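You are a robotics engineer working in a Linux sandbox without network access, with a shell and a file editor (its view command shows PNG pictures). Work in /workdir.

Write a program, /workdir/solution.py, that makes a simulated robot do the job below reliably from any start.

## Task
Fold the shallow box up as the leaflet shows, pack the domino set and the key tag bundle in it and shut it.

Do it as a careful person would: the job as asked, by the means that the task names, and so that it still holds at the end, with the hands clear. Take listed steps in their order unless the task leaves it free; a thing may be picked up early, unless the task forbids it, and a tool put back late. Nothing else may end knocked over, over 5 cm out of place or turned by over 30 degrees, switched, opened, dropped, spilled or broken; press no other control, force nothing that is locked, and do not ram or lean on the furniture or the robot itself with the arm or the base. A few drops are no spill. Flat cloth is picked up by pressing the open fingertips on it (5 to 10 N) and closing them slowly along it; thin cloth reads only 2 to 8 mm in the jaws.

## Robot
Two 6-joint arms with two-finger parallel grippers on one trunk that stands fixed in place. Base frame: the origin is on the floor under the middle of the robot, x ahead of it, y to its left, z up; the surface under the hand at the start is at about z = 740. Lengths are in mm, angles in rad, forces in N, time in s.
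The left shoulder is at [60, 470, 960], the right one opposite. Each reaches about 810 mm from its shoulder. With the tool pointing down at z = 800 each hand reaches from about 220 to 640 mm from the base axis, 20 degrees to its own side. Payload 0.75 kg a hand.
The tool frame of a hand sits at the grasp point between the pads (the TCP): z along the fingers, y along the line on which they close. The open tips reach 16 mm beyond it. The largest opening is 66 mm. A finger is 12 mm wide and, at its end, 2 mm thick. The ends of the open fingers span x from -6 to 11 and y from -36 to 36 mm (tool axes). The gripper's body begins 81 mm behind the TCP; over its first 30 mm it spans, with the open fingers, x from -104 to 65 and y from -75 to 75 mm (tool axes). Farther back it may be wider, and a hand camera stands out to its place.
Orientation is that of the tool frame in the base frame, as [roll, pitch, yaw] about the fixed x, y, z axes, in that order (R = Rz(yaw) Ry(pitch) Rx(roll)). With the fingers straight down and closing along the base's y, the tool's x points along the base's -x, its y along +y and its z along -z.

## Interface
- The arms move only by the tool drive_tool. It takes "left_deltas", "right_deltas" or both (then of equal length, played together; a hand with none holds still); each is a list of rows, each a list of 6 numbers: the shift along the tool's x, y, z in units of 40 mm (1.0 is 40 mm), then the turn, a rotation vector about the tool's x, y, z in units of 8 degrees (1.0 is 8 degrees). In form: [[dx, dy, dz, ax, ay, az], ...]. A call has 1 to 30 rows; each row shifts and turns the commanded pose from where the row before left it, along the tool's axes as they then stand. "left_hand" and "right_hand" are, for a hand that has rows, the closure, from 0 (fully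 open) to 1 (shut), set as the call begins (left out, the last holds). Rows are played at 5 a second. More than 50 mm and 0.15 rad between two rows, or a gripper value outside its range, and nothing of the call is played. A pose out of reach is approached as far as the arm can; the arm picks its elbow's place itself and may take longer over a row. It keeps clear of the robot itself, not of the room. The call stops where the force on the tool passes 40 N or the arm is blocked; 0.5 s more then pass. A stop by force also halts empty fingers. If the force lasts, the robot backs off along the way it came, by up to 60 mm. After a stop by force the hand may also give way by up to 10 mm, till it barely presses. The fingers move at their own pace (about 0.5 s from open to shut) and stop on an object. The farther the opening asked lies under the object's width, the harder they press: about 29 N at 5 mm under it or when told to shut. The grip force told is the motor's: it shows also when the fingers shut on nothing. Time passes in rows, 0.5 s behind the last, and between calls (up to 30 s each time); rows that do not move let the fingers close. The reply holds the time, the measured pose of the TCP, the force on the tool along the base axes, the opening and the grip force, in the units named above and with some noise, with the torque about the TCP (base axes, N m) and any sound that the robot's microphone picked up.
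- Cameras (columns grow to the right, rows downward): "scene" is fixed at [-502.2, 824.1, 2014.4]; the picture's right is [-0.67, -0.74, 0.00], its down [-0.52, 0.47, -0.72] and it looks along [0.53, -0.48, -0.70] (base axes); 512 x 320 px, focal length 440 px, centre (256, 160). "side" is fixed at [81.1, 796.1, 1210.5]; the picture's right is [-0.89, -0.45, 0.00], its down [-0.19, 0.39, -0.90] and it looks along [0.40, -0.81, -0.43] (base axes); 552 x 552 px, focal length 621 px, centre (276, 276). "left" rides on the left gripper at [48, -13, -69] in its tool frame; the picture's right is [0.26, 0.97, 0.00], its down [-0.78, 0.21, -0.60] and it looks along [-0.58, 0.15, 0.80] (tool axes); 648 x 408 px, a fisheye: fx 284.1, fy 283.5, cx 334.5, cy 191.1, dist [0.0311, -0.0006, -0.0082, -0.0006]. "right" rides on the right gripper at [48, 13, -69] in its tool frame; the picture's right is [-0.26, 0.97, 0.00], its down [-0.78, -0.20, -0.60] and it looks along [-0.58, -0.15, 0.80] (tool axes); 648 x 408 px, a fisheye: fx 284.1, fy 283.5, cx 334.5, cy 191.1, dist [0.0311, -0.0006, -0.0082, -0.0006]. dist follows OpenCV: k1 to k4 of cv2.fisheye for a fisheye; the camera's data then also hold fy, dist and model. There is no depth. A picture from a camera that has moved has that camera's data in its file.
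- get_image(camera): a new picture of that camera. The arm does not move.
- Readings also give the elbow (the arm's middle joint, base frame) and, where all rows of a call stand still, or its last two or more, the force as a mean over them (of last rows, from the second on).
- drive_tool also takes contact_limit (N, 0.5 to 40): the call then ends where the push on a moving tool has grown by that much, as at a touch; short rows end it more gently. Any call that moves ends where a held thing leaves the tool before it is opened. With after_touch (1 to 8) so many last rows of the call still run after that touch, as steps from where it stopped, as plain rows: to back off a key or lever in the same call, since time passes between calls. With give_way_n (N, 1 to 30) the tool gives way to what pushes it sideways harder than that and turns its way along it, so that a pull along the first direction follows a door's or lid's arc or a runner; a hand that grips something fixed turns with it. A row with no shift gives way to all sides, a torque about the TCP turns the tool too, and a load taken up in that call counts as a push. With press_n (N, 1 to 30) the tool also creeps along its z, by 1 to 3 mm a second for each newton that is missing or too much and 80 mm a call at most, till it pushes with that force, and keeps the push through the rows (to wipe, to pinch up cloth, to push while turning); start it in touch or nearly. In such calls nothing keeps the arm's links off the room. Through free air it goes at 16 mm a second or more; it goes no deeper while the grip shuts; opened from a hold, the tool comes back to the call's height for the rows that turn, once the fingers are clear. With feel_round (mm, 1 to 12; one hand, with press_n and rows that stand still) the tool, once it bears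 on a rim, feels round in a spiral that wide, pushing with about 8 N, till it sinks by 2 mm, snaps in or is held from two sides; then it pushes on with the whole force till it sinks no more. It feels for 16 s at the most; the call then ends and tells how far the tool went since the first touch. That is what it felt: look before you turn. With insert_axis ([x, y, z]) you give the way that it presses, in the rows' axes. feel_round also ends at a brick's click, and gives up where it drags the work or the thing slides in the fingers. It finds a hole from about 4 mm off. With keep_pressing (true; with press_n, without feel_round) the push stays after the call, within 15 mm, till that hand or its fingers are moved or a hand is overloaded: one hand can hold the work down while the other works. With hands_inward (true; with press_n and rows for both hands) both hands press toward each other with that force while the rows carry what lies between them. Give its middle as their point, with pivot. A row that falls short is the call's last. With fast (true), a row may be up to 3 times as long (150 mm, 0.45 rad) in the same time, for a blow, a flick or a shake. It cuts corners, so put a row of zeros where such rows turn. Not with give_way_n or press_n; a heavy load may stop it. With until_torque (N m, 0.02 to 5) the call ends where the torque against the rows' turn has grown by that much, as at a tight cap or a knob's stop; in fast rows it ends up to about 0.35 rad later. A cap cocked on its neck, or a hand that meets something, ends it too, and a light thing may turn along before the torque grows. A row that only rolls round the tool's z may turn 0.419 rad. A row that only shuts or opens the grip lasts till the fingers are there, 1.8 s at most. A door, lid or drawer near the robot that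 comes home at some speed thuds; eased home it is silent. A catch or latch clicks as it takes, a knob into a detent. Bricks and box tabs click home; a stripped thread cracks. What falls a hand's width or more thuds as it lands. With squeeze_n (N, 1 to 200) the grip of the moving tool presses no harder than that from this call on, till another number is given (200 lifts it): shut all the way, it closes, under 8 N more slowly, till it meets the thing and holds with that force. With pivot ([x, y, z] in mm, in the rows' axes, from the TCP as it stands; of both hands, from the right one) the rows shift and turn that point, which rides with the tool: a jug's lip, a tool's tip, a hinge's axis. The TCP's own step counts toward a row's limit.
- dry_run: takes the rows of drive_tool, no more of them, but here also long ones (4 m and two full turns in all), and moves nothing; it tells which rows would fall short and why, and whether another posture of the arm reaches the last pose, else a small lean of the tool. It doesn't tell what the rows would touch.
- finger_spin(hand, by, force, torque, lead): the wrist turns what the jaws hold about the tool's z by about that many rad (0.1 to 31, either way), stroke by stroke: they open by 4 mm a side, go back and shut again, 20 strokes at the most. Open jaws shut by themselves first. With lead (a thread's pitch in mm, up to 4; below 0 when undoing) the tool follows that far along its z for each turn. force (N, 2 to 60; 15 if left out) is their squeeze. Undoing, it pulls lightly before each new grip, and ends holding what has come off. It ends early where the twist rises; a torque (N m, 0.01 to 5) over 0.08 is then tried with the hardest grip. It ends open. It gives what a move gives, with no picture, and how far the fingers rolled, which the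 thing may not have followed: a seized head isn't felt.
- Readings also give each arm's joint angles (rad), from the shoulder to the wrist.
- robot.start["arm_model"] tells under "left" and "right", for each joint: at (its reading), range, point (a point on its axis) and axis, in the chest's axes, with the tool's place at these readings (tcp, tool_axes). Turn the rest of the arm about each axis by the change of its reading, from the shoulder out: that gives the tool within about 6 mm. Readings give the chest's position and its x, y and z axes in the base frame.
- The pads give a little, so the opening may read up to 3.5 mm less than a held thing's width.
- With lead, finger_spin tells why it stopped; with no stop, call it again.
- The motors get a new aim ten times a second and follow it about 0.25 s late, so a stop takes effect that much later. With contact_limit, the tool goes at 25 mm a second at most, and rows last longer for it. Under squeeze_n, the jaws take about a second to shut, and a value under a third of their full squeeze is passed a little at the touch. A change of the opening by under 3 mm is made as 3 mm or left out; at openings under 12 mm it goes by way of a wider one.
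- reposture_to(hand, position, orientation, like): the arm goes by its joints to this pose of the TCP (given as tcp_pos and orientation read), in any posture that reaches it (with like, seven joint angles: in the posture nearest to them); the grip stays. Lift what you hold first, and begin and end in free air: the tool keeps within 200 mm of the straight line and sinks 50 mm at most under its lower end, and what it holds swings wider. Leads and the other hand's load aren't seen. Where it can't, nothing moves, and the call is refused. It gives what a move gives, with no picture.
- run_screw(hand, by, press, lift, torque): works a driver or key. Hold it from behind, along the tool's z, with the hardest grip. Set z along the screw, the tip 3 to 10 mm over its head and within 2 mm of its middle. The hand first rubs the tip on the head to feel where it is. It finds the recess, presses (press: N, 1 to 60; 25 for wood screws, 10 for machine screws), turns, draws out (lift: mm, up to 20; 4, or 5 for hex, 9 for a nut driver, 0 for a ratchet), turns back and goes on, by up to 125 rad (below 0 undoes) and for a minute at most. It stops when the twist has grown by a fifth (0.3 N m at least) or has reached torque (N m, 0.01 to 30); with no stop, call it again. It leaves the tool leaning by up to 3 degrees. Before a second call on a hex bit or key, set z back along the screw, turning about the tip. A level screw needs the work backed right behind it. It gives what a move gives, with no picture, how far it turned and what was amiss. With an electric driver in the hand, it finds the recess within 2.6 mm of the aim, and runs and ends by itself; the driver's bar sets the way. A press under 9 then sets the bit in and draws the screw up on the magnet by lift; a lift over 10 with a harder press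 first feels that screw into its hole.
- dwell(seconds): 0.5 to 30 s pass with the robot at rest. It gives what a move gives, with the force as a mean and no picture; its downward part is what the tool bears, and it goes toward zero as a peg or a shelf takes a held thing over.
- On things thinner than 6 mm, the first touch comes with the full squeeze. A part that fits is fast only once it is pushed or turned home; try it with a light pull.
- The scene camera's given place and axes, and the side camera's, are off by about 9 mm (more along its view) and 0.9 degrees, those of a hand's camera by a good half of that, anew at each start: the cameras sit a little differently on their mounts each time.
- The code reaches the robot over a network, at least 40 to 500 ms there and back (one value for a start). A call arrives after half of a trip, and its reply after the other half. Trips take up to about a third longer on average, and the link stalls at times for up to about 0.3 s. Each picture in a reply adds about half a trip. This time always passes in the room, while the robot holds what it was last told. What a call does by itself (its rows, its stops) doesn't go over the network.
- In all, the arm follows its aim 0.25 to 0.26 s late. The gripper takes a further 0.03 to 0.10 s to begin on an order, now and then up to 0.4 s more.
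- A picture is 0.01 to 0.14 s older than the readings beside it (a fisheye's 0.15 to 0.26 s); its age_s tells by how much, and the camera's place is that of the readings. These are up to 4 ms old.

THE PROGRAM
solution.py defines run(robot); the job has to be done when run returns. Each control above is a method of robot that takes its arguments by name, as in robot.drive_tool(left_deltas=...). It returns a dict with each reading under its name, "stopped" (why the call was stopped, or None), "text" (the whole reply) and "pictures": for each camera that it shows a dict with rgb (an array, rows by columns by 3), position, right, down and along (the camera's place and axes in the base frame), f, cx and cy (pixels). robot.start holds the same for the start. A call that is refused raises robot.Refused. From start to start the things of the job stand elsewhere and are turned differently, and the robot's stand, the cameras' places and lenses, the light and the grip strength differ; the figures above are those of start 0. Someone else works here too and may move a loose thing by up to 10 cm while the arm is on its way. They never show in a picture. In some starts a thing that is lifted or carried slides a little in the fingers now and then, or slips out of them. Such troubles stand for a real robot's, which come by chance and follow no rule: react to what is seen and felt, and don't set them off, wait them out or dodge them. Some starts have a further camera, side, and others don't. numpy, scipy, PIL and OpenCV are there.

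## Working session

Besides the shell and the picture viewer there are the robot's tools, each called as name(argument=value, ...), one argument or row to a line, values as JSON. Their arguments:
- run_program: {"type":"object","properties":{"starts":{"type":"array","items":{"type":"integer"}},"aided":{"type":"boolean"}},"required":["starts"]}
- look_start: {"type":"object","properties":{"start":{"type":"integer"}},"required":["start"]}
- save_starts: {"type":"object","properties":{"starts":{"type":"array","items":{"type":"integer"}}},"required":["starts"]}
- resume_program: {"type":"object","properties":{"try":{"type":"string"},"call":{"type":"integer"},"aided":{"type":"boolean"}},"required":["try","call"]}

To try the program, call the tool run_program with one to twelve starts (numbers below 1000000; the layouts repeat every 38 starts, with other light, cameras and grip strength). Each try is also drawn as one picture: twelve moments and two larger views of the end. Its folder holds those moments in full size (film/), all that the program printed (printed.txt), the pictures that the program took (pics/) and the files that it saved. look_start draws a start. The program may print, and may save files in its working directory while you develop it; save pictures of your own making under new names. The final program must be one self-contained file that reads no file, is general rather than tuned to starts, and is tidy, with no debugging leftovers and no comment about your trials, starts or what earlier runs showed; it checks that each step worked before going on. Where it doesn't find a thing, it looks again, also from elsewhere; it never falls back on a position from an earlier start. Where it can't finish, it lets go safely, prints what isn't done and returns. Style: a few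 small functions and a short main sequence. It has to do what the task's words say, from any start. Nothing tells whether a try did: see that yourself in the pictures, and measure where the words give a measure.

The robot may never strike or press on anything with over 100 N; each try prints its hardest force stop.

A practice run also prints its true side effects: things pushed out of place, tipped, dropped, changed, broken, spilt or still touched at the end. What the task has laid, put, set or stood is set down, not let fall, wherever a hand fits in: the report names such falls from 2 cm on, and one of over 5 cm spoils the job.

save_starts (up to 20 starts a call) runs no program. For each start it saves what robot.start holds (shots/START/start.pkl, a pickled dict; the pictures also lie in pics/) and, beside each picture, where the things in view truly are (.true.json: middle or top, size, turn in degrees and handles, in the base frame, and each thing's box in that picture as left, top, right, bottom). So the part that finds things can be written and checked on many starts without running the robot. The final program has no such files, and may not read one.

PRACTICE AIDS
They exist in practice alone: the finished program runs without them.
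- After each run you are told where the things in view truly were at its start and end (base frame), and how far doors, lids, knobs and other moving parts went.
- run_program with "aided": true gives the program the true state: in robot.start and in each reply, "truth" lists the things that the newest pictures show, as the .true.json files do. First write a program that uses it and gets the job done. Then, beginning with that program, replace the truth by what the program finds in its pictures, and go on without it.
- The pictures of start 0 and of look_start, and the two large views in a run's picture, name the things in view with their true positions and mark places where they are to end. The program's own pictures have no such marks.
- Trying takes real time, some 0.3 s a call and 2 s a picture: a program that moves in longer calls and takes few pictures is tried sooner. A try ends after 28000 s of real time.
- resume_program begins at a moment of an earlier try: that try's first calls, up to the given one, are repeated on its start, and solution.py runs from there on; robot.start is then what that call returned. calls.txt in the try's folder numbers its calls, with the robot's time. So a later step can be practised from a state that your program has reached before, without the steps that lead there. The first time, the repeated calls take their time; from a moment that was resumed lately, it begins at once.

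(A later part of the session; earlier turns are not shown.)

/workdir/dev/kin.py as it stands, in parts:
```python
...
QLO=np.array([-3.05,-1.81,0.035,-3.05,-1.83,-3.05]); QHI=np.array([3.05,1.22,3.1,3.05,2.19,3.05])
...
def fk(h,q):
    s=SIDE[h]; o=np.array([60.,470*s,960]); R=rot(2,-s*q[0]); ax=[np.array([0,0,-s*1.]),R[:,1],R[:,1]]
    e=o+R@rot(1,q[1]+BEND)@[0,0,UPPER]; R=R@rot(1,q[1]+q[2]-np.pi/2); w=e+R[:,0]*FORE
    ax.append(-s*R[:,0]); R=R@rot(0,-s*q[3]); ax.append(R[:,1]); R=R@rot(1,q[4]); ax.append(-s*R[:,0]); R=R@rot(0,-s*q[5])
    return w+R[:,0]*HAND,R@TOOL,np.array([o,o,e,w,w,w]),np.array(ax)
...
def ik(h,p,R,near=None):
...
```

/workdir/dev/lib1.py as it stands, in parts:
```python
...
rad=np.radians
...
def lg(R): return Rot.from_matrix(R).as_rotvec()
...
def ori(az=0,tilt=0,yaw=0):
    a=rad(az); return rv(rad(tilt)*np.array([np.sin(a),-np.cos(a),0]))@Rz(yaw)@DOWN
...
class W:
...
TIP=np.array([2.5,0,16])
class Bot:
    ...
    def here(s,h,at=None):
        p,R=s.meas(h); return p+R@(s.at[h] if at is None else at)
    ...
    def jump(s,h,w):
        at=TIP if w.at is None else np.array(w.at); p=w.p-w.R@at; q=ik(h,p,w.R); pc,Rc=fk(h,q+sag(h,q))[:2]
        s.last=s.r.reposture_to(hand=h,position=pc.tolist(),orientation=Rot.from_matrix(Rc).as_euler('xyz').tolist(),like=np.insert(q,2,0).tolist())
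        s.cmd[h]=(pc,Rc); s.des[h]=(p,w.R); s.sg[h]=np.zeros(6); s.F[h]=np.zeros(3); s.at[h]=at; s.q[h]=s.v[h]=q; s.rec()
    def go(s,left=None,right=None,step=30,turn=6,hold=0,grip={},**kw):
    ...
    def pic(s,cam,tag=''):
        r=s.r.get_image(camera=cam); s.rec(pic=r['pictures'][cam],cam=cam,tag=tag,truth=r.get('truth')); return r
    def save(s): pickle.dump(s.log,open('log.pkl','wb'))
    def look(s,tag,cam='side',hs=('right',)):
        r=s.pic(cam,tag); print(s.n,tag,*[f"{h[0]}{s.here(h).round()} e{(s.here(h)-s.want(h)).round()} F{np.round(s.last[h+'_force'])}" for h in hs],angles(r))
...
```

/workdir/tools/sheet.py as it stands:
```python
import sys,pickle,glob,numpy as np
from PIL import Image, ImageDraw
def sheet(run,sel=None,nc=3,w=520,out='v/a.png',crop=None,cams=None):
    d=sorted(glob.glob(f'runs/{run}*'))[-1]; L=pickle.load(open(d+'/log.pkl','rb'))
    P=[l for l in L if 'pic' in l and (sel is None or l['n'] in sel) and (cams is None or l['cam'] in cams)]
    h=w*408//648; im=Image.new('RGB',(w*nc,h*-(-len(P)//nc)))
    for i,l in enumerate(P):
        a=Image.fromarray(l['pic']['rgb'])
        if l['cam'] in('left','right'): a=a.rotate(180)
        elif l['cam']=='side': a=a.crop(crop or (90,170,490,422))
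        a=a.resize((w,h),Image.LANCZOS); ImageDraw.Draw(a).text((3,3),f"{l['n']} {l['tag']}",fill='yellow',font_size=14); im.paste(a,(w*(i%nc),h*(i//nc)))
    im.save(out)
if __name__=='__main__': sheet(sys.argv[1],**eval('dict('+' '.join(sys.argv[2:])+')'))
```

run_program(
  starts=[0],
  aided=true,
)

```text
start 0: the program crashed; ended at 14 s after 9 calls; force stops 0; side effects: none; picture: runs/016_start0/film.png
truly, at the start (base frame, mm): shallow box middle [425.0, 19.0, 741.0], turned -1.0 degrees; domino set middle [440.0, -317.0, 753.0], turned -164.0 degrees; shallow box inside top [425.0, 21.0, 743.0], turned -1.0 degrees; key tag bundle middle [505.0, 373.0, 752.0], turned 163.0 degrees; shallow box left front ear middle [321.0, -86.0, 741.0], turned to -0.0 degrees (shut 90.0, open 0.0); shallow box front wall middle [423.0, -87.0, 741.0], turned to -0.0 degrees (shut 90.0, open 0.0); shallow box wall top middle [422.0, -116.0, 741.0], turned to -0.0 degrees (shut 90.0, open 0.0); shallow box inner wall middle [421.0, -144.0, 741.0], turned to 0.0 degrees (shut 90.0, open 0.0); shallow box left side middle [323.0, 22.0, 741.0], turned to -0.0 degrees (shut 90.0, open 0.0); shallow box right front ear middle [524.0, -90.0, 741.0], turned to -0.0 degrees (shut 90.0, open 0.0); shallow box left back ear middle [326.0, 128.0, 741.0], turned to 0.0 degrees (shut 90.0, open 0.0); shallow box right side middle [527.0, 17.0, 741.0], turned to -0.0 degrees (shut 90.0, open 0.0); shallow box back wall middle [427.0, 126.0, 741.0], turned to -0.0 degrees (shut 90.0, open 0.0); shallow box left lid wing middle [339.0, 233.0, 741.0], turned to 0.0 degrees (shut 90.0, open 0.0); shallow box lid middle [430.0, 228.0, 741.0], turned to 0.0 degrees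 (shut 90.0, open 0.0); shallow box right back ear middle [529.0, 123.0, 741.0], turned to 0.0 degrees (shut 90.0, open 0.0)
truly, at the end (base frame, mm): shallow box middle [405.0, 21.0, 742.0], turned -2.0 degrees; domino set middle [440.0, -317.0, 753.0], turned -164.0 degrees; shallow box inside top [405.0, 23.0, 743.0], turned -2.0 degrees; key tag bundle middle [505.0, 373.0, 752.0], turned 163.0 degrees; shallow box left side middle [303.0, 25.0, 742.0], turned to 0.0 degrees (shut 90.0, open 0.0); shallow box left front ear middle [300.0, -83.0, 742.0], turned to 0.0 degrees (shut 90.0, open 0.0); shallow box back wall middle [408.0, 128.0, 741.0], turned to -0.0 degrees (shut 90.0, open 0.0); shallow box front wall middle [401.0, -85.0, 742.0], turned to 0.0 degrees (shut 90.0, open 0.0); shallow box lid middle [411.0, 230.0, 741.0], turned to 0.0 degrees (shut 90.0, open 0.0); shallow box wall top middle [401.0, -114.0, 742.0], turned to -0.0 degrees (shut 90.0, open 0.0); shallow box left back ear middle [306.0, 131.0, 742.0], turned to 0.0 degrees (shut 90.0, open 0.0); shallow box right back ear middle [509.0, 125.0, 742.0], turned to 0.0 degrees (shut 90.0, open 0.0); shallow box right lid wing middle [502.0, 230.0, 742.0], turned to 0.0 degrees (shut 90.0, open 0.0); shallow box inner wall middle [400.0, -142.0, 742.0], turned to -0.0 degrees (shut 90.0, open 0.0); shallow box left lid wing middle [320.0, 236.0, 742.0], turned to 0.0 degrees (shut 90.0, open 0.0); shallow box lid flap middle [414.0, 326.0, 741.0], turned to 0.0 degrees (shut 90.0, open 0.0)
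truly, parts that move: shallow box left front ear turns from 90 (shut) to 0 (open) degrees: -0 at the start, -0 to -0 on the way, 0 at the end; shallow box front wall turns from 90 (shut) to 0 (open) degrees: -0 at the start, -0 to -0 on the way, 0 at the end; shallow box wall top turns from 90 (shut) to 0 (open) degrees: -0 at the start, -0 to -0 on the way, -0 at the end; shallow box inner wall turns from 90 (shut) to 0 (open) degrees: 0 at the start, 0 to 0 on the way, -0 at the end; shallow box left side turns from 90 (shut) to 0 (open) degrees: -0 at the start, -0 to -0 on the way, 0 at the end; shallow box right front ear turns from 90 (shut) to 0 (open) degrees: -0 at the start, -0 to -0 on the way, 0 at the end; shallow box left back ear turns from 90 (shut) to 0 (open) degrees: 0 at the start, 0 to 0 on the way, 0 at the end; shallow box right side turns from 90 (shut) to 0 (open) degrees: -0 at the start, -0 to -0 on the way, 0 at the end
[[0 -0.77 0.64]
 [-1 -0 -0]
 [0 -0.64 -0.77]] [[-0 -0.77 0.64]
 [-1 0 0]
 [-0 -0.64 -0.77]]
8 dragged r[284 -23 806] e[-1 2 6] F[-0 -0 1]  box[405  21 742] -2 0
Traceback (most recent call last):
  File "solution.py", line 123, in run
    b.go(right=[W([280,-25,760]),W([274,-25,750]),W([278,-25,724]),W([296,-25,724])],step=6); b.look('under','right')
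    ~~~~^^^^^^^^^^^^^^^^^^^^^^^^^^^^^^^^^^^^^^^^^^^^^^^^^^^^^^^^^^^^^^^^^^^^^^^^^^^^^^^^^^^^
  File "solution.py", line 85, in go
    assert 'out of reach' not in s.last['text'],s.last['text'][-400:]
           ^^^^^^^^^^^^^^^^^^^^^^^^^^^^^^^^^^^^
AssertionError: ht_joint angles: [1.332, 0.675, 0.0, 1.609, -0.916, 0.908, 0.368]
right_elbow: [114.7, -243.1, 1157.0]
right hand out of reach, approached as far as the arm can: row 6 (row 6: the arm would meet the robot's body; short by 5.0 mm and 0.0 rad)
right joints allow a turn about the tool's z of: [0.0, 0.0]
chest position: [0.0, -0.1, 959.9]
chest axes: [[1.0, 0.0, 0.0], [0.0, 1.0, 0.0], [0.0, 0.0, 1.0]]
```

```bash
cd /workdir && python - <<'EOF'
from PIL import Image
ims=[Image.open(f'shots/{s}/pics/000_scene.png').resize((768,480),Image.LANCZOS) for s in (0,9,13,21)]
im=Image.new('RGB',(1536,960))
for i,a in enumerate(ims): im.paste(a,(768*(i%2),480*(i//2)))
im.save('v/a.png')
EOF
cat dev/e8.py | head -40
```

```text
def run(robot):
    b=Bot(robot)
    def T(n): return [t for t in b.log[-1]['truth'] if t['name']=='shallow box '+n][0]
    try:
        RL=ori(-80,35,-80); RR=ori(0,35,90); LOW=[2.5,35,16]
        b.jump('left',W([425,75,800],RL)); b.jump('right',W([335,-30,840],RR,LOW))
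        b.go(left=W([425,75,760]),right=W([345,-30,780]),grip={'left':1},hold=1)
        b.go(left=W([425,75,748],F=[0,0,-8]),step=6,hold=1)
        b.go(left=W([485,75,748],F=[2,0,-8]),step=6,hold=1)
        b.go(left=W(b.here('left')-[0,0,1]),step=6); b.go(left=W(b.here('left'),F=[0,0,-15]),step=6,hold=1)
        for tilt,F in ((35,3),(35,6),(48,3),(48,6),(20,6),(35,10),(48,10)):
            b.pic('side'); c=T('left side')['pivot']; print('TRY',tilt,F,T('left side')['now'])
            b.go(right=[W([c[0]-60,-30,760],ori(0,tilt,90)),W([c[0]-60,-30,748]),W([c[0]-60,-30,737])],step=6,hold=1)
            z=b.here('right')[2]
            b.go(right=[W([c[0]-60,-30,z+4]),W([c[0]-55,-30,z-1]),W([c[0]-45,-30,z-1])],step=3)
            b.go(right=[W([c[0]-47,-30,z-1],F=[F*k/3,0,0]) for k in (1,2,3)],step=3); b.look('in','right')
            arc=lambda a,r:W([c[0]-r*np.cos(rad(a)),-30,z+r*np.sin(rad(a))],F=np.array([np.cos(rad(a)),0,-np.sin(rad(a))])*F)
            for a in (6,15): b.go(right=arc(a,47),step=2); b.look('up','right')
            b.go(right=[W(b.here('right')),W([c[0]-65,-30,765])],step=10)
    finally: b.save()
```

View /workdir/v/a.png

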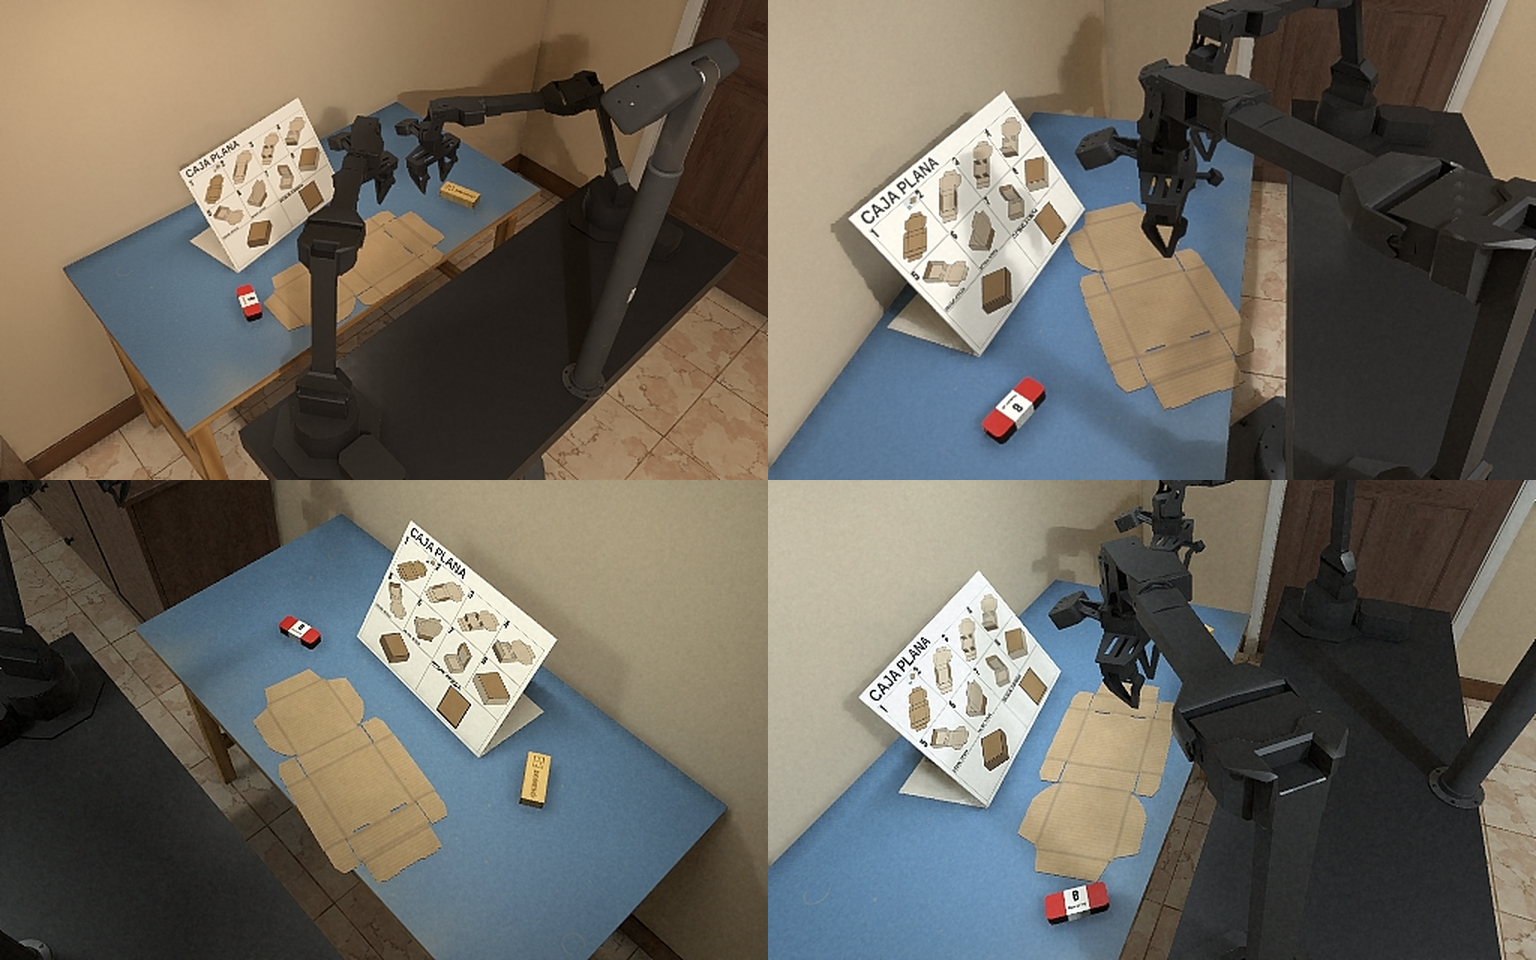

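```bash
cd /workdir && cat > dev/e11.py <<'EOF'
import re
def run(robot):
    b=Bot(robot); rng=np.random.default_rng(0); out=[]
    b.jump('left',W([300,500,900],ori(0,0,0))); h='right'
    for yaw0 in (90,0,-90,180):
        try: b.jump(h,W([400,-150,850],ori(0,10,yaw0)))
        except Exception as e: print(yaw0,e); continue
        pc,Rc=b.cmd[h]; n=0
        while n<70:
            R=ori(rng.uniform(-120,120),rng.uniform(0,80),yaw0+rng.uniform(-45,45)); p=np.array([390,rng.uniform(-200,50),rng.uniform(700,830)])
            Q=[ik(h,p-[6*i,0,0],R,b.q[h]) for i in range(30)]
            if any(q is None or (q<QLO).any() or (q>QHI).any() for q in Q) or abs(Q[0]-b.q[h]).max()>1.6: continue
            n+=1
            rows=[np.r_[Rc.T@(p-pc)/40,np.degrees(lg(Rc.T@R))/8].tolist()]+[np.r_[R.T@[-6,0,0]/40,0,0,0].tolist()]*29
            r=robot.dry_run(right_deltas=rows); out.append((p,R,Q,r['text']))
    pickle.dump(out,open('dry.pkl','wb')); print(out[0][3][:600]); print(out[5][3][:600])
EOF
cat dev/kin.py dev/lib1.py dev/e11.py > solution.py
```

```text
(no output)
```

run_program(
  starts=[0],
)

```text
start 0: the program ran to its end; ended at 55 s after 285 calls; force stops 0; side effects: none; picture: runs/017_start0/film.png
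truly, at the start (base frame, mm): shallow box middle [425.0, 19.0, 741.0], turned -1.0 degrees; domino set middle [440.0, -317.0, 753.0], turned -164.0 degrees; shallow box inside top [425.0, 21.0, 743.0], turned -1.0 degrees; key tag bundle middle [505.0, 373.0, 752.0], turned 163.0 degrees; shallow box left front ear middle [321.0, -86.0, 741.0], turned to -0.0 degrees (shut 90.0, open 0.0); shallow box front wall middle [423.0, -87.0, 741.0], turned to -0.0 degrees (shut 90.0, open 0.0); shallow box wall top middle [422.0, -116.0, 741.0], turned to -0.0 degrees (shut 90.0, open 0.0); shallow box inner wall middle [421.0, -144.0, 741.0], turned to 0.0 degrees (shut 90.0, open 0.0); shallow box left side middle [323.0, 22.0, 741.0], turned to -0.0 degrees (shut 90.0, open 0.0); shallow box right front ear middle [524.0, -90.0, 741.0], turned to -0.0 degrees (shut 90.0, open 0.0); shallow box left back ear middle [326.0, 128.0, 741.0], turned to 0.0 degrees (shut 90.0, open 0.0); shallow box right side middle [527.0, 17.0, 741.0], turned to -0.0 degrees (shut 90.0, open 0.0); shallow box back wall middle [427.0, 126.0, 741.0], turned to -0.0 degrees (shut 90.0, open 0.0); shallow box left lid wing middle [339.0, 233.0, 741.0], turned to 0.0 degrees (shut 90.0, open 0.0); shallow box lid middle [430.0, 228.0, 741.0], turned to 0.0 degrees (shut 90.0, open 0.0); shallow box right back ear middle [529.0, 123.0, 741.0], turned to 0.0 degrees (shut 90.0, open 0.0)
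truly, at the end (base frame, mm): shallow box middle [425.0, 19.0, 741.0], turned -1.0 degrees; domino set middle [440.0, -317.0, 753.0], turned -164.0 degrees; shallow box inside top [425.0, 21.0, 743.0], turned -1.0 degrees; key tag bundle middle [505.0, 373.0, 752.0], turned 163.0 degrees; shallow box inner wall middle [421.0, -144.0, 741.0], turned to 0.0 degrees (shut 90.0, open 0.0); shallow box wall top middle [422.0, -116.0, 741.0], turned to -0.0 degrees (shut 90.0, open 0.0); shallow box front wall middle [423.0, -87.0, 741.0], turned to -0.0 degrees (shut 90.0, open 0.0); shallow box left front ear middle [321.0, -86.0, 741.0], turned to -0.0 degrees (shut 90.0, open 0.0); shallow box right front ear middle [524.0, -90.0, 741.0], turned to -0.0 degrees (shut 90.0, open 0.0); shallow box left side middle [323.0, 22.0, 741.0], turned to -0.0 degrees (shut 90.0, open 0.0); shallow box right side middle [527.0, 17.0, 741.0], turned to -0.0 degrees (shut 90.0, open 0.0); shallow box lid flap middle [432.0, 324.0, 741.0], turned to 0.0 degrees (shut 90.0, open 0.0); shallow box back wall middle [427.0, 126.0, 741.0], turned to -0.0 degrees (shut 90.0, open 0.0); shallow box left back ear middle [326.0, 128.0, 741.0], turned to 0.0 degrees (shut 90.0, open 0.0); shallow box left lid wing middle [339.0, 233.0, 741.0], turned to 0.0 degrees (shut 90.0, open 0.0); shallow box right back ear middle [529.0, 123.0, 741.0], turned to 0.0 degrees (shut 90.0, open 0.0)
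truly, parts that move: shallow box left front ear turns from 90 (shut) to 0 (open) degrees: -0 at the start, -0 to -0 on the way, -0 at the end; shallow box front wall turns from 90 (shut) to 0 (open) degrees: -0 at the start, -0 to -0 on the way, -0 at the end; shallow box wall top turns from 90 (shut) to 0 (open) degrees: -0 at the start, -0 to -0 on the way, -0 at the end; shallow box inner wall turns from 90 (shut) to 0 (open) degrees: 0 at the start, 0 to 0 on the way, 0 at the end; shallow box left side turns from 90 (shut) to 0 (open) degrees: -0 at the start, -0 to -0 on the way, -0 at the end; shallow box right front ear turns from 90 (shut) to 0 (open) degrees: -0 at the start, -0 to -0 on the way, -0 at the end; shallow box left back ear turns from 90 (shut) to 0 (open) degrees: 0 at the start, 0 to 0 on the way, 0 at the end; shallow box right side turns from 90 (shut) to 0 (open) degrees: -0 at the start, -0 to -0 on the way, -0 at the end
right hand would fall short: row 25, 26, 27, 28, 29, 30 (row 25: the arm would meet the robot's body; short by 6.0 mm and 0.0 rad; no clear posture reaches the last pose from here)
right hand would fall short: row 19, 20, 21, 22, 23, 24, 25, 26, 27, 28, 29, 30 (row 19: the arm would meet the robot's body; short by 8.0 mm and 0.0 rad; no clear posture reaches the last pose from here)
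```

```bash
cd /workdir && cat > tools/fitbody.py <<'EOF'
import sys,pickle,re,numpy as np,itertools
sys.path.insert(0,'dev'); from kin import *
from scipy.optimize import least_squares
D=pickle.load(open('runs/017_start0/dry.pkl','rb')); S=[]
import collections; print(collections.Counter(re.sub(r'[\d.,]+ ?','',d[3])[:90] for d in D).most_common(6))
for p,R,Q,t in D:
    m=re.search(r"\(row (\d+): the arm would meet the robot's body; short by ([\d.]+)",t)
    if m and int(m[1])>1: S.append((p-[6*(int(m[1])-1)-float(m[2]),0,0],R,Q[int(m[1])-1]))
print(len(S))
def box(x,y,z,n=7):
    g=[np.linspace(*a,n) for a in(x,y,z)]; return np.array([(g[0][i],g[1][j],g[2][k]) for i in range(n) for j in range(n) for k in range(n) if (i in(0,n-1))+(j in(0,n-1))+(k in(0,n-1))>=2])
def parts(v):
    return dict(rail=box(v[0:2],(-v[2],v[2]),v[3:5]),d405=box(v[5:7],(-v[7],v[7]),v[8:10]),fish=box(v[10:12],(13-v[12],13+v[12]),v[13:15]),motor=box(v[15:17],(-v[17],v[17]),(-200,-100),12))
v0=np.array([-30,25,70,-111,-81, -104,-60,21,-125,-90, 35,65,13,-90,-60, -25,25,25, 35,35, 200,835,8.])
def dist(v,s):
    p,R,q=s; X0,Z0,m=v[-3:]; o={}
    def d(P):
        a,b=P[:,0]-X0,P[:,2]-Z0; return np.where((a>0)&(b>0),np.hypot(a,b),np.maximum(a,b)).min()
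    for k,P in parts(v).items(): o[k]=d(p+P@R.T)-m
    q=ik('right',p,R,q); O=fk('right',q)[2]; o['wrist']=d(O[3:4])-v[18]-m; o['fore']=d(np.linspace(O[2],O[3],15))-v[19]-m
    return o
f=lambda v:np.r_[[min(dist(v,s).values()) for s in S],(v-v0)[:-3]*.15,(v-v0)[-1:]*.3]
r=least_squares(f,v0,loss='soft_l1',f_scale=2,diff_step=1e-3); print(r.x.round()); e=r.fun[:len(S)]; print(np.percentile(e,[0,5,25,50,75,95,100]).round(1))
print(collections.Counter(min(dist(r.x,s).items(),key=lambda a:a[1])[0] for s in S))
for i in np.argsort(-abs(e))[:8]: print(e[i].round(),S[i][0].round(),S[i][1][:,2].round(2),S[i][1][:,0].round(2),{k:round(x) for k,x in dist(r.x,S[i]).items()})
EOF
time python tools/fitbody.py
```

```text
[("right hand would fall short: row (row : the arm would meet the robot's body; short by mm a", 241), ('every row is in reach', 23), ('right hand would fall short: row (row : joint at its end (is at the shoulder); short by mm', 12), ("right hand would fall short: row (row : the arm can't take that pose from this posture; sh", 4)]
238
[ -19.   15.   70. -101.  -37. -107.  -60.   20. -120. -101.   35.   59.
    5.  -88.  -35.  -31.   27.   22.   22.   22.  196.  853.  -16.]
[-12.7  -9.   -2.    0.1   1.6   8.2  28.5]
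Counter({'rail': 139, 'd405': 51, 'fish': 31, 'motor': 11, 'fore': 6})
28.0 [ 221. -172.  829.] [-0.11 -0.28 -0.95] [-0.34  0.91 -0.22] {'rail': 28, 'd405': 114, 'fish': 32, 'motor': 86, 'wrist': 167, 'fore': 167}
28.0 [ 223. -133.  829.] [ 0.01 -0.01 -1.  ] [ 0.08  1.   -0.01] {'rail': 28, 'd405': 94, 'fish': 55, 'motor': 92, 'wrist': 172, 'fore': 172}
23.0 [ 220. -101.  829.] [-0.07 -0.33 -0.94] [ 0.13 -0.94  0.32] {'rail': 23, 'd405': 55, 'fish': 42, 'motor': 79, 'wrist': 162, 'fore': 162}
23.0 [227. -43. 823.] [ 0.01  0.   -1.  ] [-0.4   0.92  0.  ] {'rail': 23, 'd405': 96, 'fish': 31, 'motor': 86, 'wrist': 167, 'fore': 167}
22.0 [222. -28. 828.] [-0.07 -0.17 -0.98] [-0.5   0.86 -0.11] {'rail': 28, 'd405': 111, 'fish': 22, 'motor': 88, 'wrist': 169, 'fore': 169}
19.0 [226. -73. 826.] [ 0.    0.38 -0.93] [0.15 0.92 0.38] {'rail': 19, 'd405': 43, 'fish': 62, 'motor': 71, 'wrist': 155, 'fore': 154}
15.0 [ 222. -159.  811.] [-0.09 -0.25 -0.96] [ 0.65 -0.75  0.13] {'rail': 15, 'd405': 53, 'fish': 54, 'motor': 68, 'wrist': 151, 'fore': 151}
15.0 [220.  45. 827.] [-0.4   0.83 -0.38] [-0.34 -0.52 -0.78] {'rail': 15, 'd405': 113, 'fish': 18, 'motor': 51, 'wrist': 109, 'fore': 109}
real	2m8.493s
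user	2m8.611s
sys	0m0.040s
```

```bash
cd /workdir && cat > tools/fitbody.py <<'EOF'
import sys,pickle,re,numpy as np,collections
sys.path.insert(0,'dev'); from kin import *
from scipy.optimize import least_squares
D=pickle.load(open('runs/017_start0/dry.pkl','rb')); S=[]
for p,R,Q,t in D:
    m=re.search(r"\(row (\d+): the arm would meet the robot's body; short by ([\d.]+)",t)
    if m and int(m[1])>1: S.append((p-[6*(int(m[1])-1)-float(m[2]),0,0],R,Q[int(m[1])-1]))
P0=np.array([s[0] for s in S]); RR=np.array([s[1] for s in S]); O=np.array([fk('right',ik('right',*s))[2] for s in S])
n=9; G=np.array([(i,j,k) for i in range(n) for j in range(n) for k in range(n) if (i in(0,n-1))+(j in(0,n-1))+(k in(0,n-1))>=2])/(n-1)
def box(x,y,z): a=np.array([x,y,z]); return a[:,0]+G*(a[:,1]-a[:,0])
def parts(v):
    f=G[:,2:]; fin=box((-6,11),(-36,36),(16,16))*f+(1-f)*box(v[20:22],(-v[22],v[22]),(v[23],v[23]))
    return dict(fin=fin,rail=box(v[0:2],(-v[2],v[2]),v[3:5]),d405=box(v[5:7],(-v[7],v[7]),v[8:10]),fish=box(v[10:12],(13-v[12],13+v[12]),v[13:15]),motor=box(v[15:17],(-v[17],v[17]),(-200,-100)))
v0=np.array([-30,25,70,-111,-81, -104,-60,21,-125,-90, 35,65,13,-90,-60, -25,25,25, 35,35, -23,29,60,-60, 200,835,8.])
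def dist(v):
    X0,Z0,m=v[-3:]
    def d(P):
        a,b=P[...,0]-X0,P[...,2]-Z0; return np.where((a>0)&(b>0),np.hypot(a,b),np.maximum(a,b)).min(1)-m
    o={k:d(P0[:,None]+np.einsum('nij,kj->nki',RR,P)) for k,P in parts(v).items()}
    o['wrist']=d(O[:,3:4])-v[18]; o['fore']=d(np.linspace(O[:,2],O[:,3],15,axis=1))-v[19]
    return o
f=lambda v:np.r_[np.min(list(dist(v).values()),0),(v-v0)[:-3]*.1,(v-v0)[-1:]*.2]
r=least_squares(f,v0,loss='soft_l1',f_scale=2); print(r.x.round()); e=r.fun[:len(S)]; print(np.percentile(e,[0,5,25,50,75,95,100]).round(1))
o=dist(r.x); K=list(o); print(collections.Counter(K[i] for i in np.argmin(list(o.values()),0)))
for i in np.argsort(-abs(e))[:6]: print(e[i].round(),S[i][0].round(),S[i][1][:,2].round(2),S[i][1][:,0].round(2),{k:round(x[i]) for k,x in o.items()})
EOF
time python tools/fitbody.py
```

```text
[ -18.   14.   73.  -96.  -83. -107.  -60.   19. -121.  -97.   35.   61.
    1.  -85.  -70.  -23.   29.   23.   25.   25.  -22.   23.   66.  -64.
  184.  836.   -3.]
[-8.6 -3.3 -1.   0.1  0.9  3.1 14.2]
Counter({'fin': 86, 'rail': 63, 'd405': 52, 'fish': 20, 'motor': 12, 'wrist': 4, 'fore': 1})
14.0 [ 379. -178.  757.] [ 0.76 -0.6  -0.26] [0.51 0.3  0.81] {'fin': 112, 'rail': 86, 'd405': 44, 'fish': 146, 'motor': 25, 'wrist': 21, 'fore': 14}
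-9.0 [271. -92. 744.] [ 0.44  0.66 -0.6 ] [-0.62  0.71  0.33] {'fin': 5, 'rail': -9, 'd405': 61, 'fish': 23, 'motor': -6, 'wrist': 6, 'fore': 6}
-8.0 [ 333. -197.  753.] [ 0.65 -0.58 -0.49] [0.72 0.29 0.63] {'fin': 80, 'rail': 60, 'd405': -8, 'fish': 119, 'motor': 4, 'wrist': 1, 'fore': 1}
-8.0 [316. -62. 712.] [ 0.5   0.19 -0.85] [0.68 0.53 0.51] {'fin': 52, 'rail': 35, 'd405': -8, 'fish': 123, 'motor': 21, 'wrist': 33, 'fore': 33}
-7.0 [273.   6. 756.] [ 0.64  0.03 -0.77] [-0.71  0.4  -0.58] {'fin': 15, 'rail': -1, 'd405': 67, 'fish': -2, 'motor': -7, 'wrist': 51, 'fore': 51}
7.0 [ 268. -151.  775.] [ 0.19 -0.18 -0.97] [ 0.25 -0.94  0.22] {'fin': 7, 'rail': 8, 'd405': 25, 'fish': 71, 'motor': 49, 'wrist': 118, 'fore': 118}
real	0m26.184s
user	0m23.445s
sys	0m2.892s
```

```bash
cd /workdir
cat > dev/e10.py <<'EOF'
def pinchR(e,a,lean,sgn=1):
    z=-(np.cos(rad(lean))*e+np.sin(rad(lean))*a); y=sgn*np.cross(e,a); return np.array([np.cross(y,z),y,z]).T
def run(robot):
    b=Bot(robot)
    try:
        RL=ori(-80,35,-80); LOW=[2.5,35,16]
        E=lambda t:np.array([-np.cos(rad(t)),0,np.sin(rad(t))]); A=np.array([0,-1.,0])
        P=lambda t,lean=0:pinchR(E(t),A,lean,-1)
        b.jump('left',W([425,160,860],RL)); b.jump('right',W([290,-25,800],P(52),LOW))
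        b.go(right=[W([288,-25,760]),W([286,-25,750]),W([289,-25,726]),W([302,-25,726])],step=6); b.look('under','right')
        b.go(right=[W([307,-25,735]),W([316,-25,760])],step=4); b.look('up','side')
        for g in (.2,.4,.6,.8,1):
            b.go(right=W([318,-25,765],at=[2.5,35*(1-g),16]),grip={'right':g},hold=1); b.look(f'g{g}','side'); print(b.last['right_width'])
        c=np.array([348,-25,741.5])
        arc=lambda t,lean=0:W(c+36*E(t),P(t,lean),TIP)
        b.go(right=arc(52),step=4); b.look('50','side')
    finally: b.save()
EOF
cat dev/kin.py dev/lib1.py dev/e10.py > solution.py
```

```text
(no output)
```

run_program(
  starts=[0],
  aided=true,
)

```text
start 0: the program ran to its end; ended at 19 s after 18 calls; force stops 0; side effects: none; picture: runs/018_start0/film.png
truly, at the start (base frame, mm): shallow box middle [425.0, 19.0, 741.0], turned -1.0 degrees; domino set middle [440.0, -317.0, 753.0], turned -164.0 degrees; shallow box inside top [425.0, 21.0, 743.0], turned -1.0 degrees; key tag bundle middle [505.0, 373.0, 752.0], turned 163.0 degrees; shallow box left front ear middle [321.0, -86.0, 741.0], turned to -0.0 degrees (shut 90.0, open 0.0); shallow box front wall middle [423.0, -87.0, 741.0], turned to -0.0 degrees (shut 90.0, open 0.0); shallow box wall top middle [422.0, -116.0, 741.0], turned to -0.0 degrees (shut 90.0, open 0.0); shallow box inner wall middle [421.0, -144.0, 741.0], turned to 0.0 degrees (shut 90.0, open 0.0); shallow box left side middle [323.0, 22.0, 741.0], turned to -0.0 degrees (shut 90.0, open 0.0); shallow box right front ear middle [524.0, -90.0, 741.0], turned to -0.0 degrees (shut 90.0, open 0.0); shallow box left back ear middle [326.0, 128.0, 741.0], turned to 0.0 degrees (shut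 90.0, open 0.0); shallow box right side middle [527.0, 17.0, 741.0], turned to -0.0 degrees (shut 90.0, open 0.0); shallow box back wall middle [427.0, 126.0, 741.0], turned to -0.0 degrees (shut 90.0, open 0.0); shallow box left lid wing middle [339.0, 233.0, 741.0], turned to 0.0 degrees (shut 90.0, open 0.0); shallow box lid middle [430.0, 228.0, 741.0], turned to 0.0 degrees (shut 90.0, open 0.0); shallow box right back ear middle [529.0, 123.0, 741.0], turned to 0.0 degrees (shut 90.0, open 0.0)
truly, at the end (base frame, mm): shallow box middle [432.0, 20.0, 742.0], turned 0.0 degrees; domino set middle [440.0, -317.0, 753.0], turned -164.0 degrees; shallow box inside top [432.0, 21.0, 743.0], turned 0.0 degrees; key tag bundle middle [505.0, 373.0, 752.0], turned 163.0 degrees; shallow box left side middle [331.0, 20.0, 742.0], turned to 0.1 degrees (shut 90.0, open 0.0); shallow box left front ear middle [331.0, -87.0, 742.0], turned to -0.0 degrees (shut 90.0, open 0.0); shallow box back wall middle [433.0, 127.0, 742.0], turned to -0.0 degrees (shut 90.0, open 0.0); shallow box front wall middle [432.0, -87.0, 742.0], turned to -0.0 degrees (shut 90.0, open 0.0); shallow box lid middle [433.0, 228.0, 742.0], turned to 0.0 degrees (shut 90.0, open 0.0); shallow box left back ear middle [331.0, 126.0, 742.0], turned to -0.0 degrees (shut 90.0, open 0.0); shallow box wall top middle [432.0, -115.0, 741.0], turned to 0.0 degrees (shut 90.0, open 0.0); shallow box left lid wing middle [342.0, 231.0, 742.0], turned to -0.0 degrees (shut 90.0, open 0.0); shallow box inner wall middle [432.0, -143.0, 741.0], turned to 0.0 degrees (shut 90.0, open 0.0); shallow box right back ear middle [534.0, 126.0, 742.0], turned to 0.0 degrees (shut 90.0, open 0.0); shallow box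 right lid wing middle [524.0, 231.0, 742.0], turned to 0.0 degrees (shut 90.0, open 0.0); shallow box lid flap middle [433.0, 325.0, 742.0], turned to -0.0 degrees (shut 90.0, open 0.0)
truly, parts that move: shallow box left front ear turns from 90 (shut) to 0 (open) degrees: -0 at the start, -0 to -0 on the way, -0 at the end; shallow box front wall turns from 90 (shut) to 0 (open) degrees: -0 at the start, -0 to -0 on the way, -0 at the end; shallow box wall top turns from 90 (shut) to 0 (open) degrees: -0 at the start, -0 to -0 on the way, 0 at the end; shallow box inner wall turns from 90 (shut) to 0 (open) degrees: 0 at the start, 0 to 0 on the way, 0 at the end; shallow box left side turns from 90 (shut) to 0 (open) degrees: -0 at the start, -0 to 0.1 on the way, 0.1 at the end; shallow box right front ear turns from 90 (shut) to 0 (open) degrees: -0 at the start, -0 to -0 on the way, -0 at the end; shallow box left back ear turns from 90 (shut) to 0 (open) degrees: 0 at the start, 0 to 0 on the way, -0 at the end; shallow box right side turns from 90 (shut) to 0 (open) degrees: -0 at the start, -0 to -0 on the way, -0 at the end
4 under r[301 -25 728] e[-1 -0 2] F[-0 -3 1]  box[425  19 741] -1 0
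6 up r[315 -25 759] e[-1 -0 -1] F[0 0 -2]  box[432  20 742] 0 0
8 g0.2 r[317 -26 764] e[-1 -1 -1] F[1 3 -1]  box[432  20 742] 0 0
53.1
10 g0.4 r[316 -25 764] e[-2 0 -1] F[0 -1 1]  box[432  20 742] 0 0
40.0
12 g0.6 r[318 -24 765] e[-0 1 0] F[-0 -0 -0]  box[432  20 742] 0 0
26.0
14 g0.8 r[317 -24 765] e[-1 1 0] F[-0 0 1]  box[432  20 742] 0 0
13.0
16 g1 r[318 -23 766] e[-0 2 1] F[0 0 0]  box[432  20 742] 0 0
0.0
18 50 r[326 -25 769] e[-0 0 -0] F[1 0 -1]  box[432  20 742] 0 0
```

```bash
cd /workdir && python tools/sheet.py 018 'w=400,nc=4'
```

```text
(no output)
```

View /workdir/v/a.png

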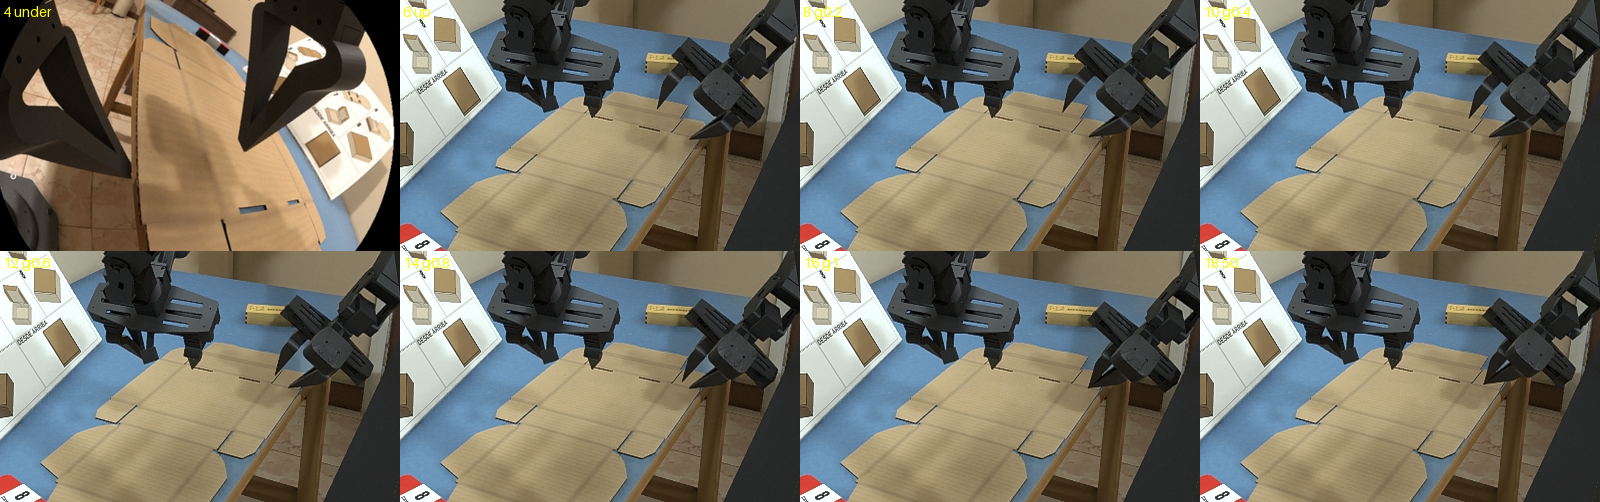

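```bash
cd /workdir && ls runs/007_start0 && cat runs/007_start0/printed.txt | cut -c1-150 | head -30; cat runs/013_start0/printed.txt | cut -c1-110 | head -30; sed -n 1,40p dev/e4.py
```

```text
calls.txt
film
film.png
log.pkl
pics
printed.txt
solution.py
8 down l[424 39 748] e[-4 3 0] F[-0 -0 2] r[420 -182 741] e[0 -0 0] F[2 3 -0]  box[425  19 741] -1 0
10 in r[420 -182 741] e[0 -4 0] F[-4 -3 3]  box[425  19 741] -1 0
12 in r[422 -180 741] e[3 -6 0] F[-3 -2 3]  box[425  19 741] -1 0
14 in r[424 -177 741] e[4 -8 0] F[-2 -3 3]  box[425  19 742] -1 0
16 in r[425 -174 741] e[5 -8 0] F[-1 -3 3]  box[425  19 742] -1 0
18 in r[426 -172 741] e[7 -10 0] F[-4 -6 6]  box[425  19 742] -1 0
20 in r[428 -170 741] e[8 -12 0] F[-4 -6 7]  box[425  19 742] -1 0
22 in r[423 -158 741] e[3 -4 0] F[-1 -1 3]  box[426  29 742] 0 0
24 in r[424 -156 741] e[4 -6 0] F[-2 -2 2]  box[426  32 741] 0 0
26 up r[428 -149 752] e[9 -2 7] F[-1 -2 -2] FW4 IW2 WT2 box[425  37 742] 0 0
28 up r[427 -146 757] e[7 -2 8] F[1 -2 -2] FW6 IW3 WT3 box[425  40 742] 0 0
30 up r[427 -142 760] e[7 -1 7] F[1 -0 -2] FW7 IW3 WT4 box[425  42 742] 0 0
32 up r[425 -135 766] e[5 3 9] F[1 0 -2] IW1 WT1 box[425  43 742] 0 0
TRY 35 3 0.0
12 in r[359 -28 741] e[-0 2 1] F[-4 0 -1] LS1 box[484  16 741] -1 0
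14 up r[374 -39 746] e[15 -9 -0] F[1 3 -2]  box[484  16 741] -1 0
16 up r[374 -41 751] e[13 -11 -2] F[0 1 -2]  box[484  16 741] -1 0
TRY 35 6 0.2
22 in r[374 -36 742] e[13 -6 2] F[-4 1 -2]  box[494  20 741] 5 0
24 up r[391 -48 749] e[30 -18 3] F[2 2 -1]  box[494  20 741] 5 0
26 up r[389 -49 753] e[27 -19 -0] F[-0 0 -1]  box[494  20 741] 5 0
TRY 48 3 0.0
32 in r[374 -30 741] e[3 0 1] F[-2 3 -2]  box[494  20 741] 5 0
34 up r[384 -39 747] e[13 -9 0] F[1 2 -1]  box[494  20 741] 6 0
36 up r[384 -38 754] e[11 -8 0] F[1 1 -2]  box[494  20 741] 6 0
TRY 48 6 0.1
42 in r[377 -32 743] e[6 -2 3] F[-5 1 -0]  box[496  21 741] 7 0
44 up r[399 -49 748] e[28 -19 2] F[2 3 -2]  box[497  21 741] 7 0
46 up r[398 -48 754] e[26 -18 0] F[2 2 -2]  box[497  21 741] 7 0
TRY 20 6 0.0
52 in r[388 -38 741] e[14 -8 2] F[-2 2 -1]  box[505  24 741] 13 0
54 up r[406 -50 749] e[32 -20 4] F[2 2 -1]  box[505  24 741] 13 0
56 up r[405 -51 752] e[30 -21 0] F[0 1 -1]  box[505  24 741] 13 0
TRY 35 10 0.0
62 in r[432 -59 747] e[48 -29 7] F[0 -2 -2]  box[515  30 741] 19 0
64 up r[432 -60 751] e[48 -30 6] F[2 3 -3]  box[515  30 741] 19 0
66 up r[429 -63 754] e[43 -33 2] F[0 -0 -2]  box[515  30 741] 19 0
TRY 48 10 0.0
72 in r[444 -62 749] e[48 -32 8] F[1 -0 -2]  box[520  32 741] 23 0
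74 up r[441 -62 752] e[45 -32 6] F[2 3 -2]  box[520  32 741] 23 0
76 up r[439 -64 754] e[41 -34 1] F[2 2 -2]  box[520  32 741] 23 0
def run(robot):
    b=Bot(robot)
    try:
        RL=ori(-60,35,-60); RR=ori(90,48,0); LOW=[2.5,-35,16]
        b.jump('left',W([425,40,800],RL)); b.jump('right',W([421,-182,800],RR,LOW))
        b.go(left=W([425,40,760]),right=W([421,-182,755]),grip={'left':1},hold=1)
        b.go(left=W([425,40,725]),step=4,contact_limit=8)
        b.go(left=W(b.here('left'),F=[0,0,-12]),hold=1)
        b.go(right=W([421,-182,725]),step=4,contact_limit=4)
        p=b.here('right'); b.go(right=W(p,F=[0,0,-6]),hold=1)
        b.look('down','right',SIDE)
        for i in range(8):
            p=p+[0,4,0]; b.go(right=W(p,F=[0,0,-6]),hold=1); b.look('in','right')
        for i in range(4):
            p=p+[0,3,4]; b.go(right=W(p),hold=1); b.look('up','right')
    finally: b.save()
```

```bash
cd /workdir && cat > dev/e12.py <<'EOF'
def run(robot):
    b=Bot(robot)
    def T(n): return [t for t in b.log[-1]['truth'] if t['name']=='shallow box '+n][0]
    try:
        RL=ori(-70,42,-70); RR=ori(0,35,90); LOW=[2.5,35,16]; y=-20
        b.jump('left',W([450,y,800],RL)); b.jump('right',W([300,y-60,840],RR,LOW))
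        b.go(left=W([450,20,760]),grip={'left':1},hold=1)
        b.go(left=W([450,20,748],F=[0,0,-8]),step=6,hold=1)
        b.go(left=W([490,20,748],F=[2,0,-8]),step=6,hold=1)
        b.go(left=[W([490,20,770]),W([510,y,770]),W([510,y,748])],step=6); b.go(left=W(b.here('left'),F=[0,0,-22]),step=6,hold=1)
        for tilt,P,F in ((8,5,3),(25,5,3),(45,5,3),(45,12,3),(8,5,6),(25,10,1.5),(45,10,1.5)):
            b.pic('side'); c=T('left side')['pivot']; print('TRY',tilt,P,F,T('left side')['now'],c); e=c[0]-50
            b.go(right=[W([e-7,y,760],ori(0,tilt,90)),W([e-7,y,748]),W([e-7,y,737])],step=6,hold=1)
            z=b.here('right')[2]
            b.go(right=[W([e-7,y,z]),W([e+3,y,z],F=[0,0,-2])],step=2,hold=1); p=b.here('right')
            b.go(right=[W(p,F=[0,0,-P]),W(p,F=[F/2,0,-P]),W(p,F=[F,0,-P])],hold=1); b.look('in','right'); p=b.here('right')
            b.go(right=[W(p,F=[F,0,-P*k/4]) for k in (3,2,1,0)]+[W(p+[0,0,3],F=[F,0,.5])],step=1,hold=1); b.look('up','right')
            b.go(right=W(p+[0,0,8],F=[F,0,1.5]),step=1,hold=1); b.look('up','right')
            b.go(right=[W(b.here('right')),W([e-12,y,765])],step=10)
    finally: b.save()
EOF
cat dev/kin.py dev/lib1.py dev/e12.py > solution.py
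```

```text
(no output)
```

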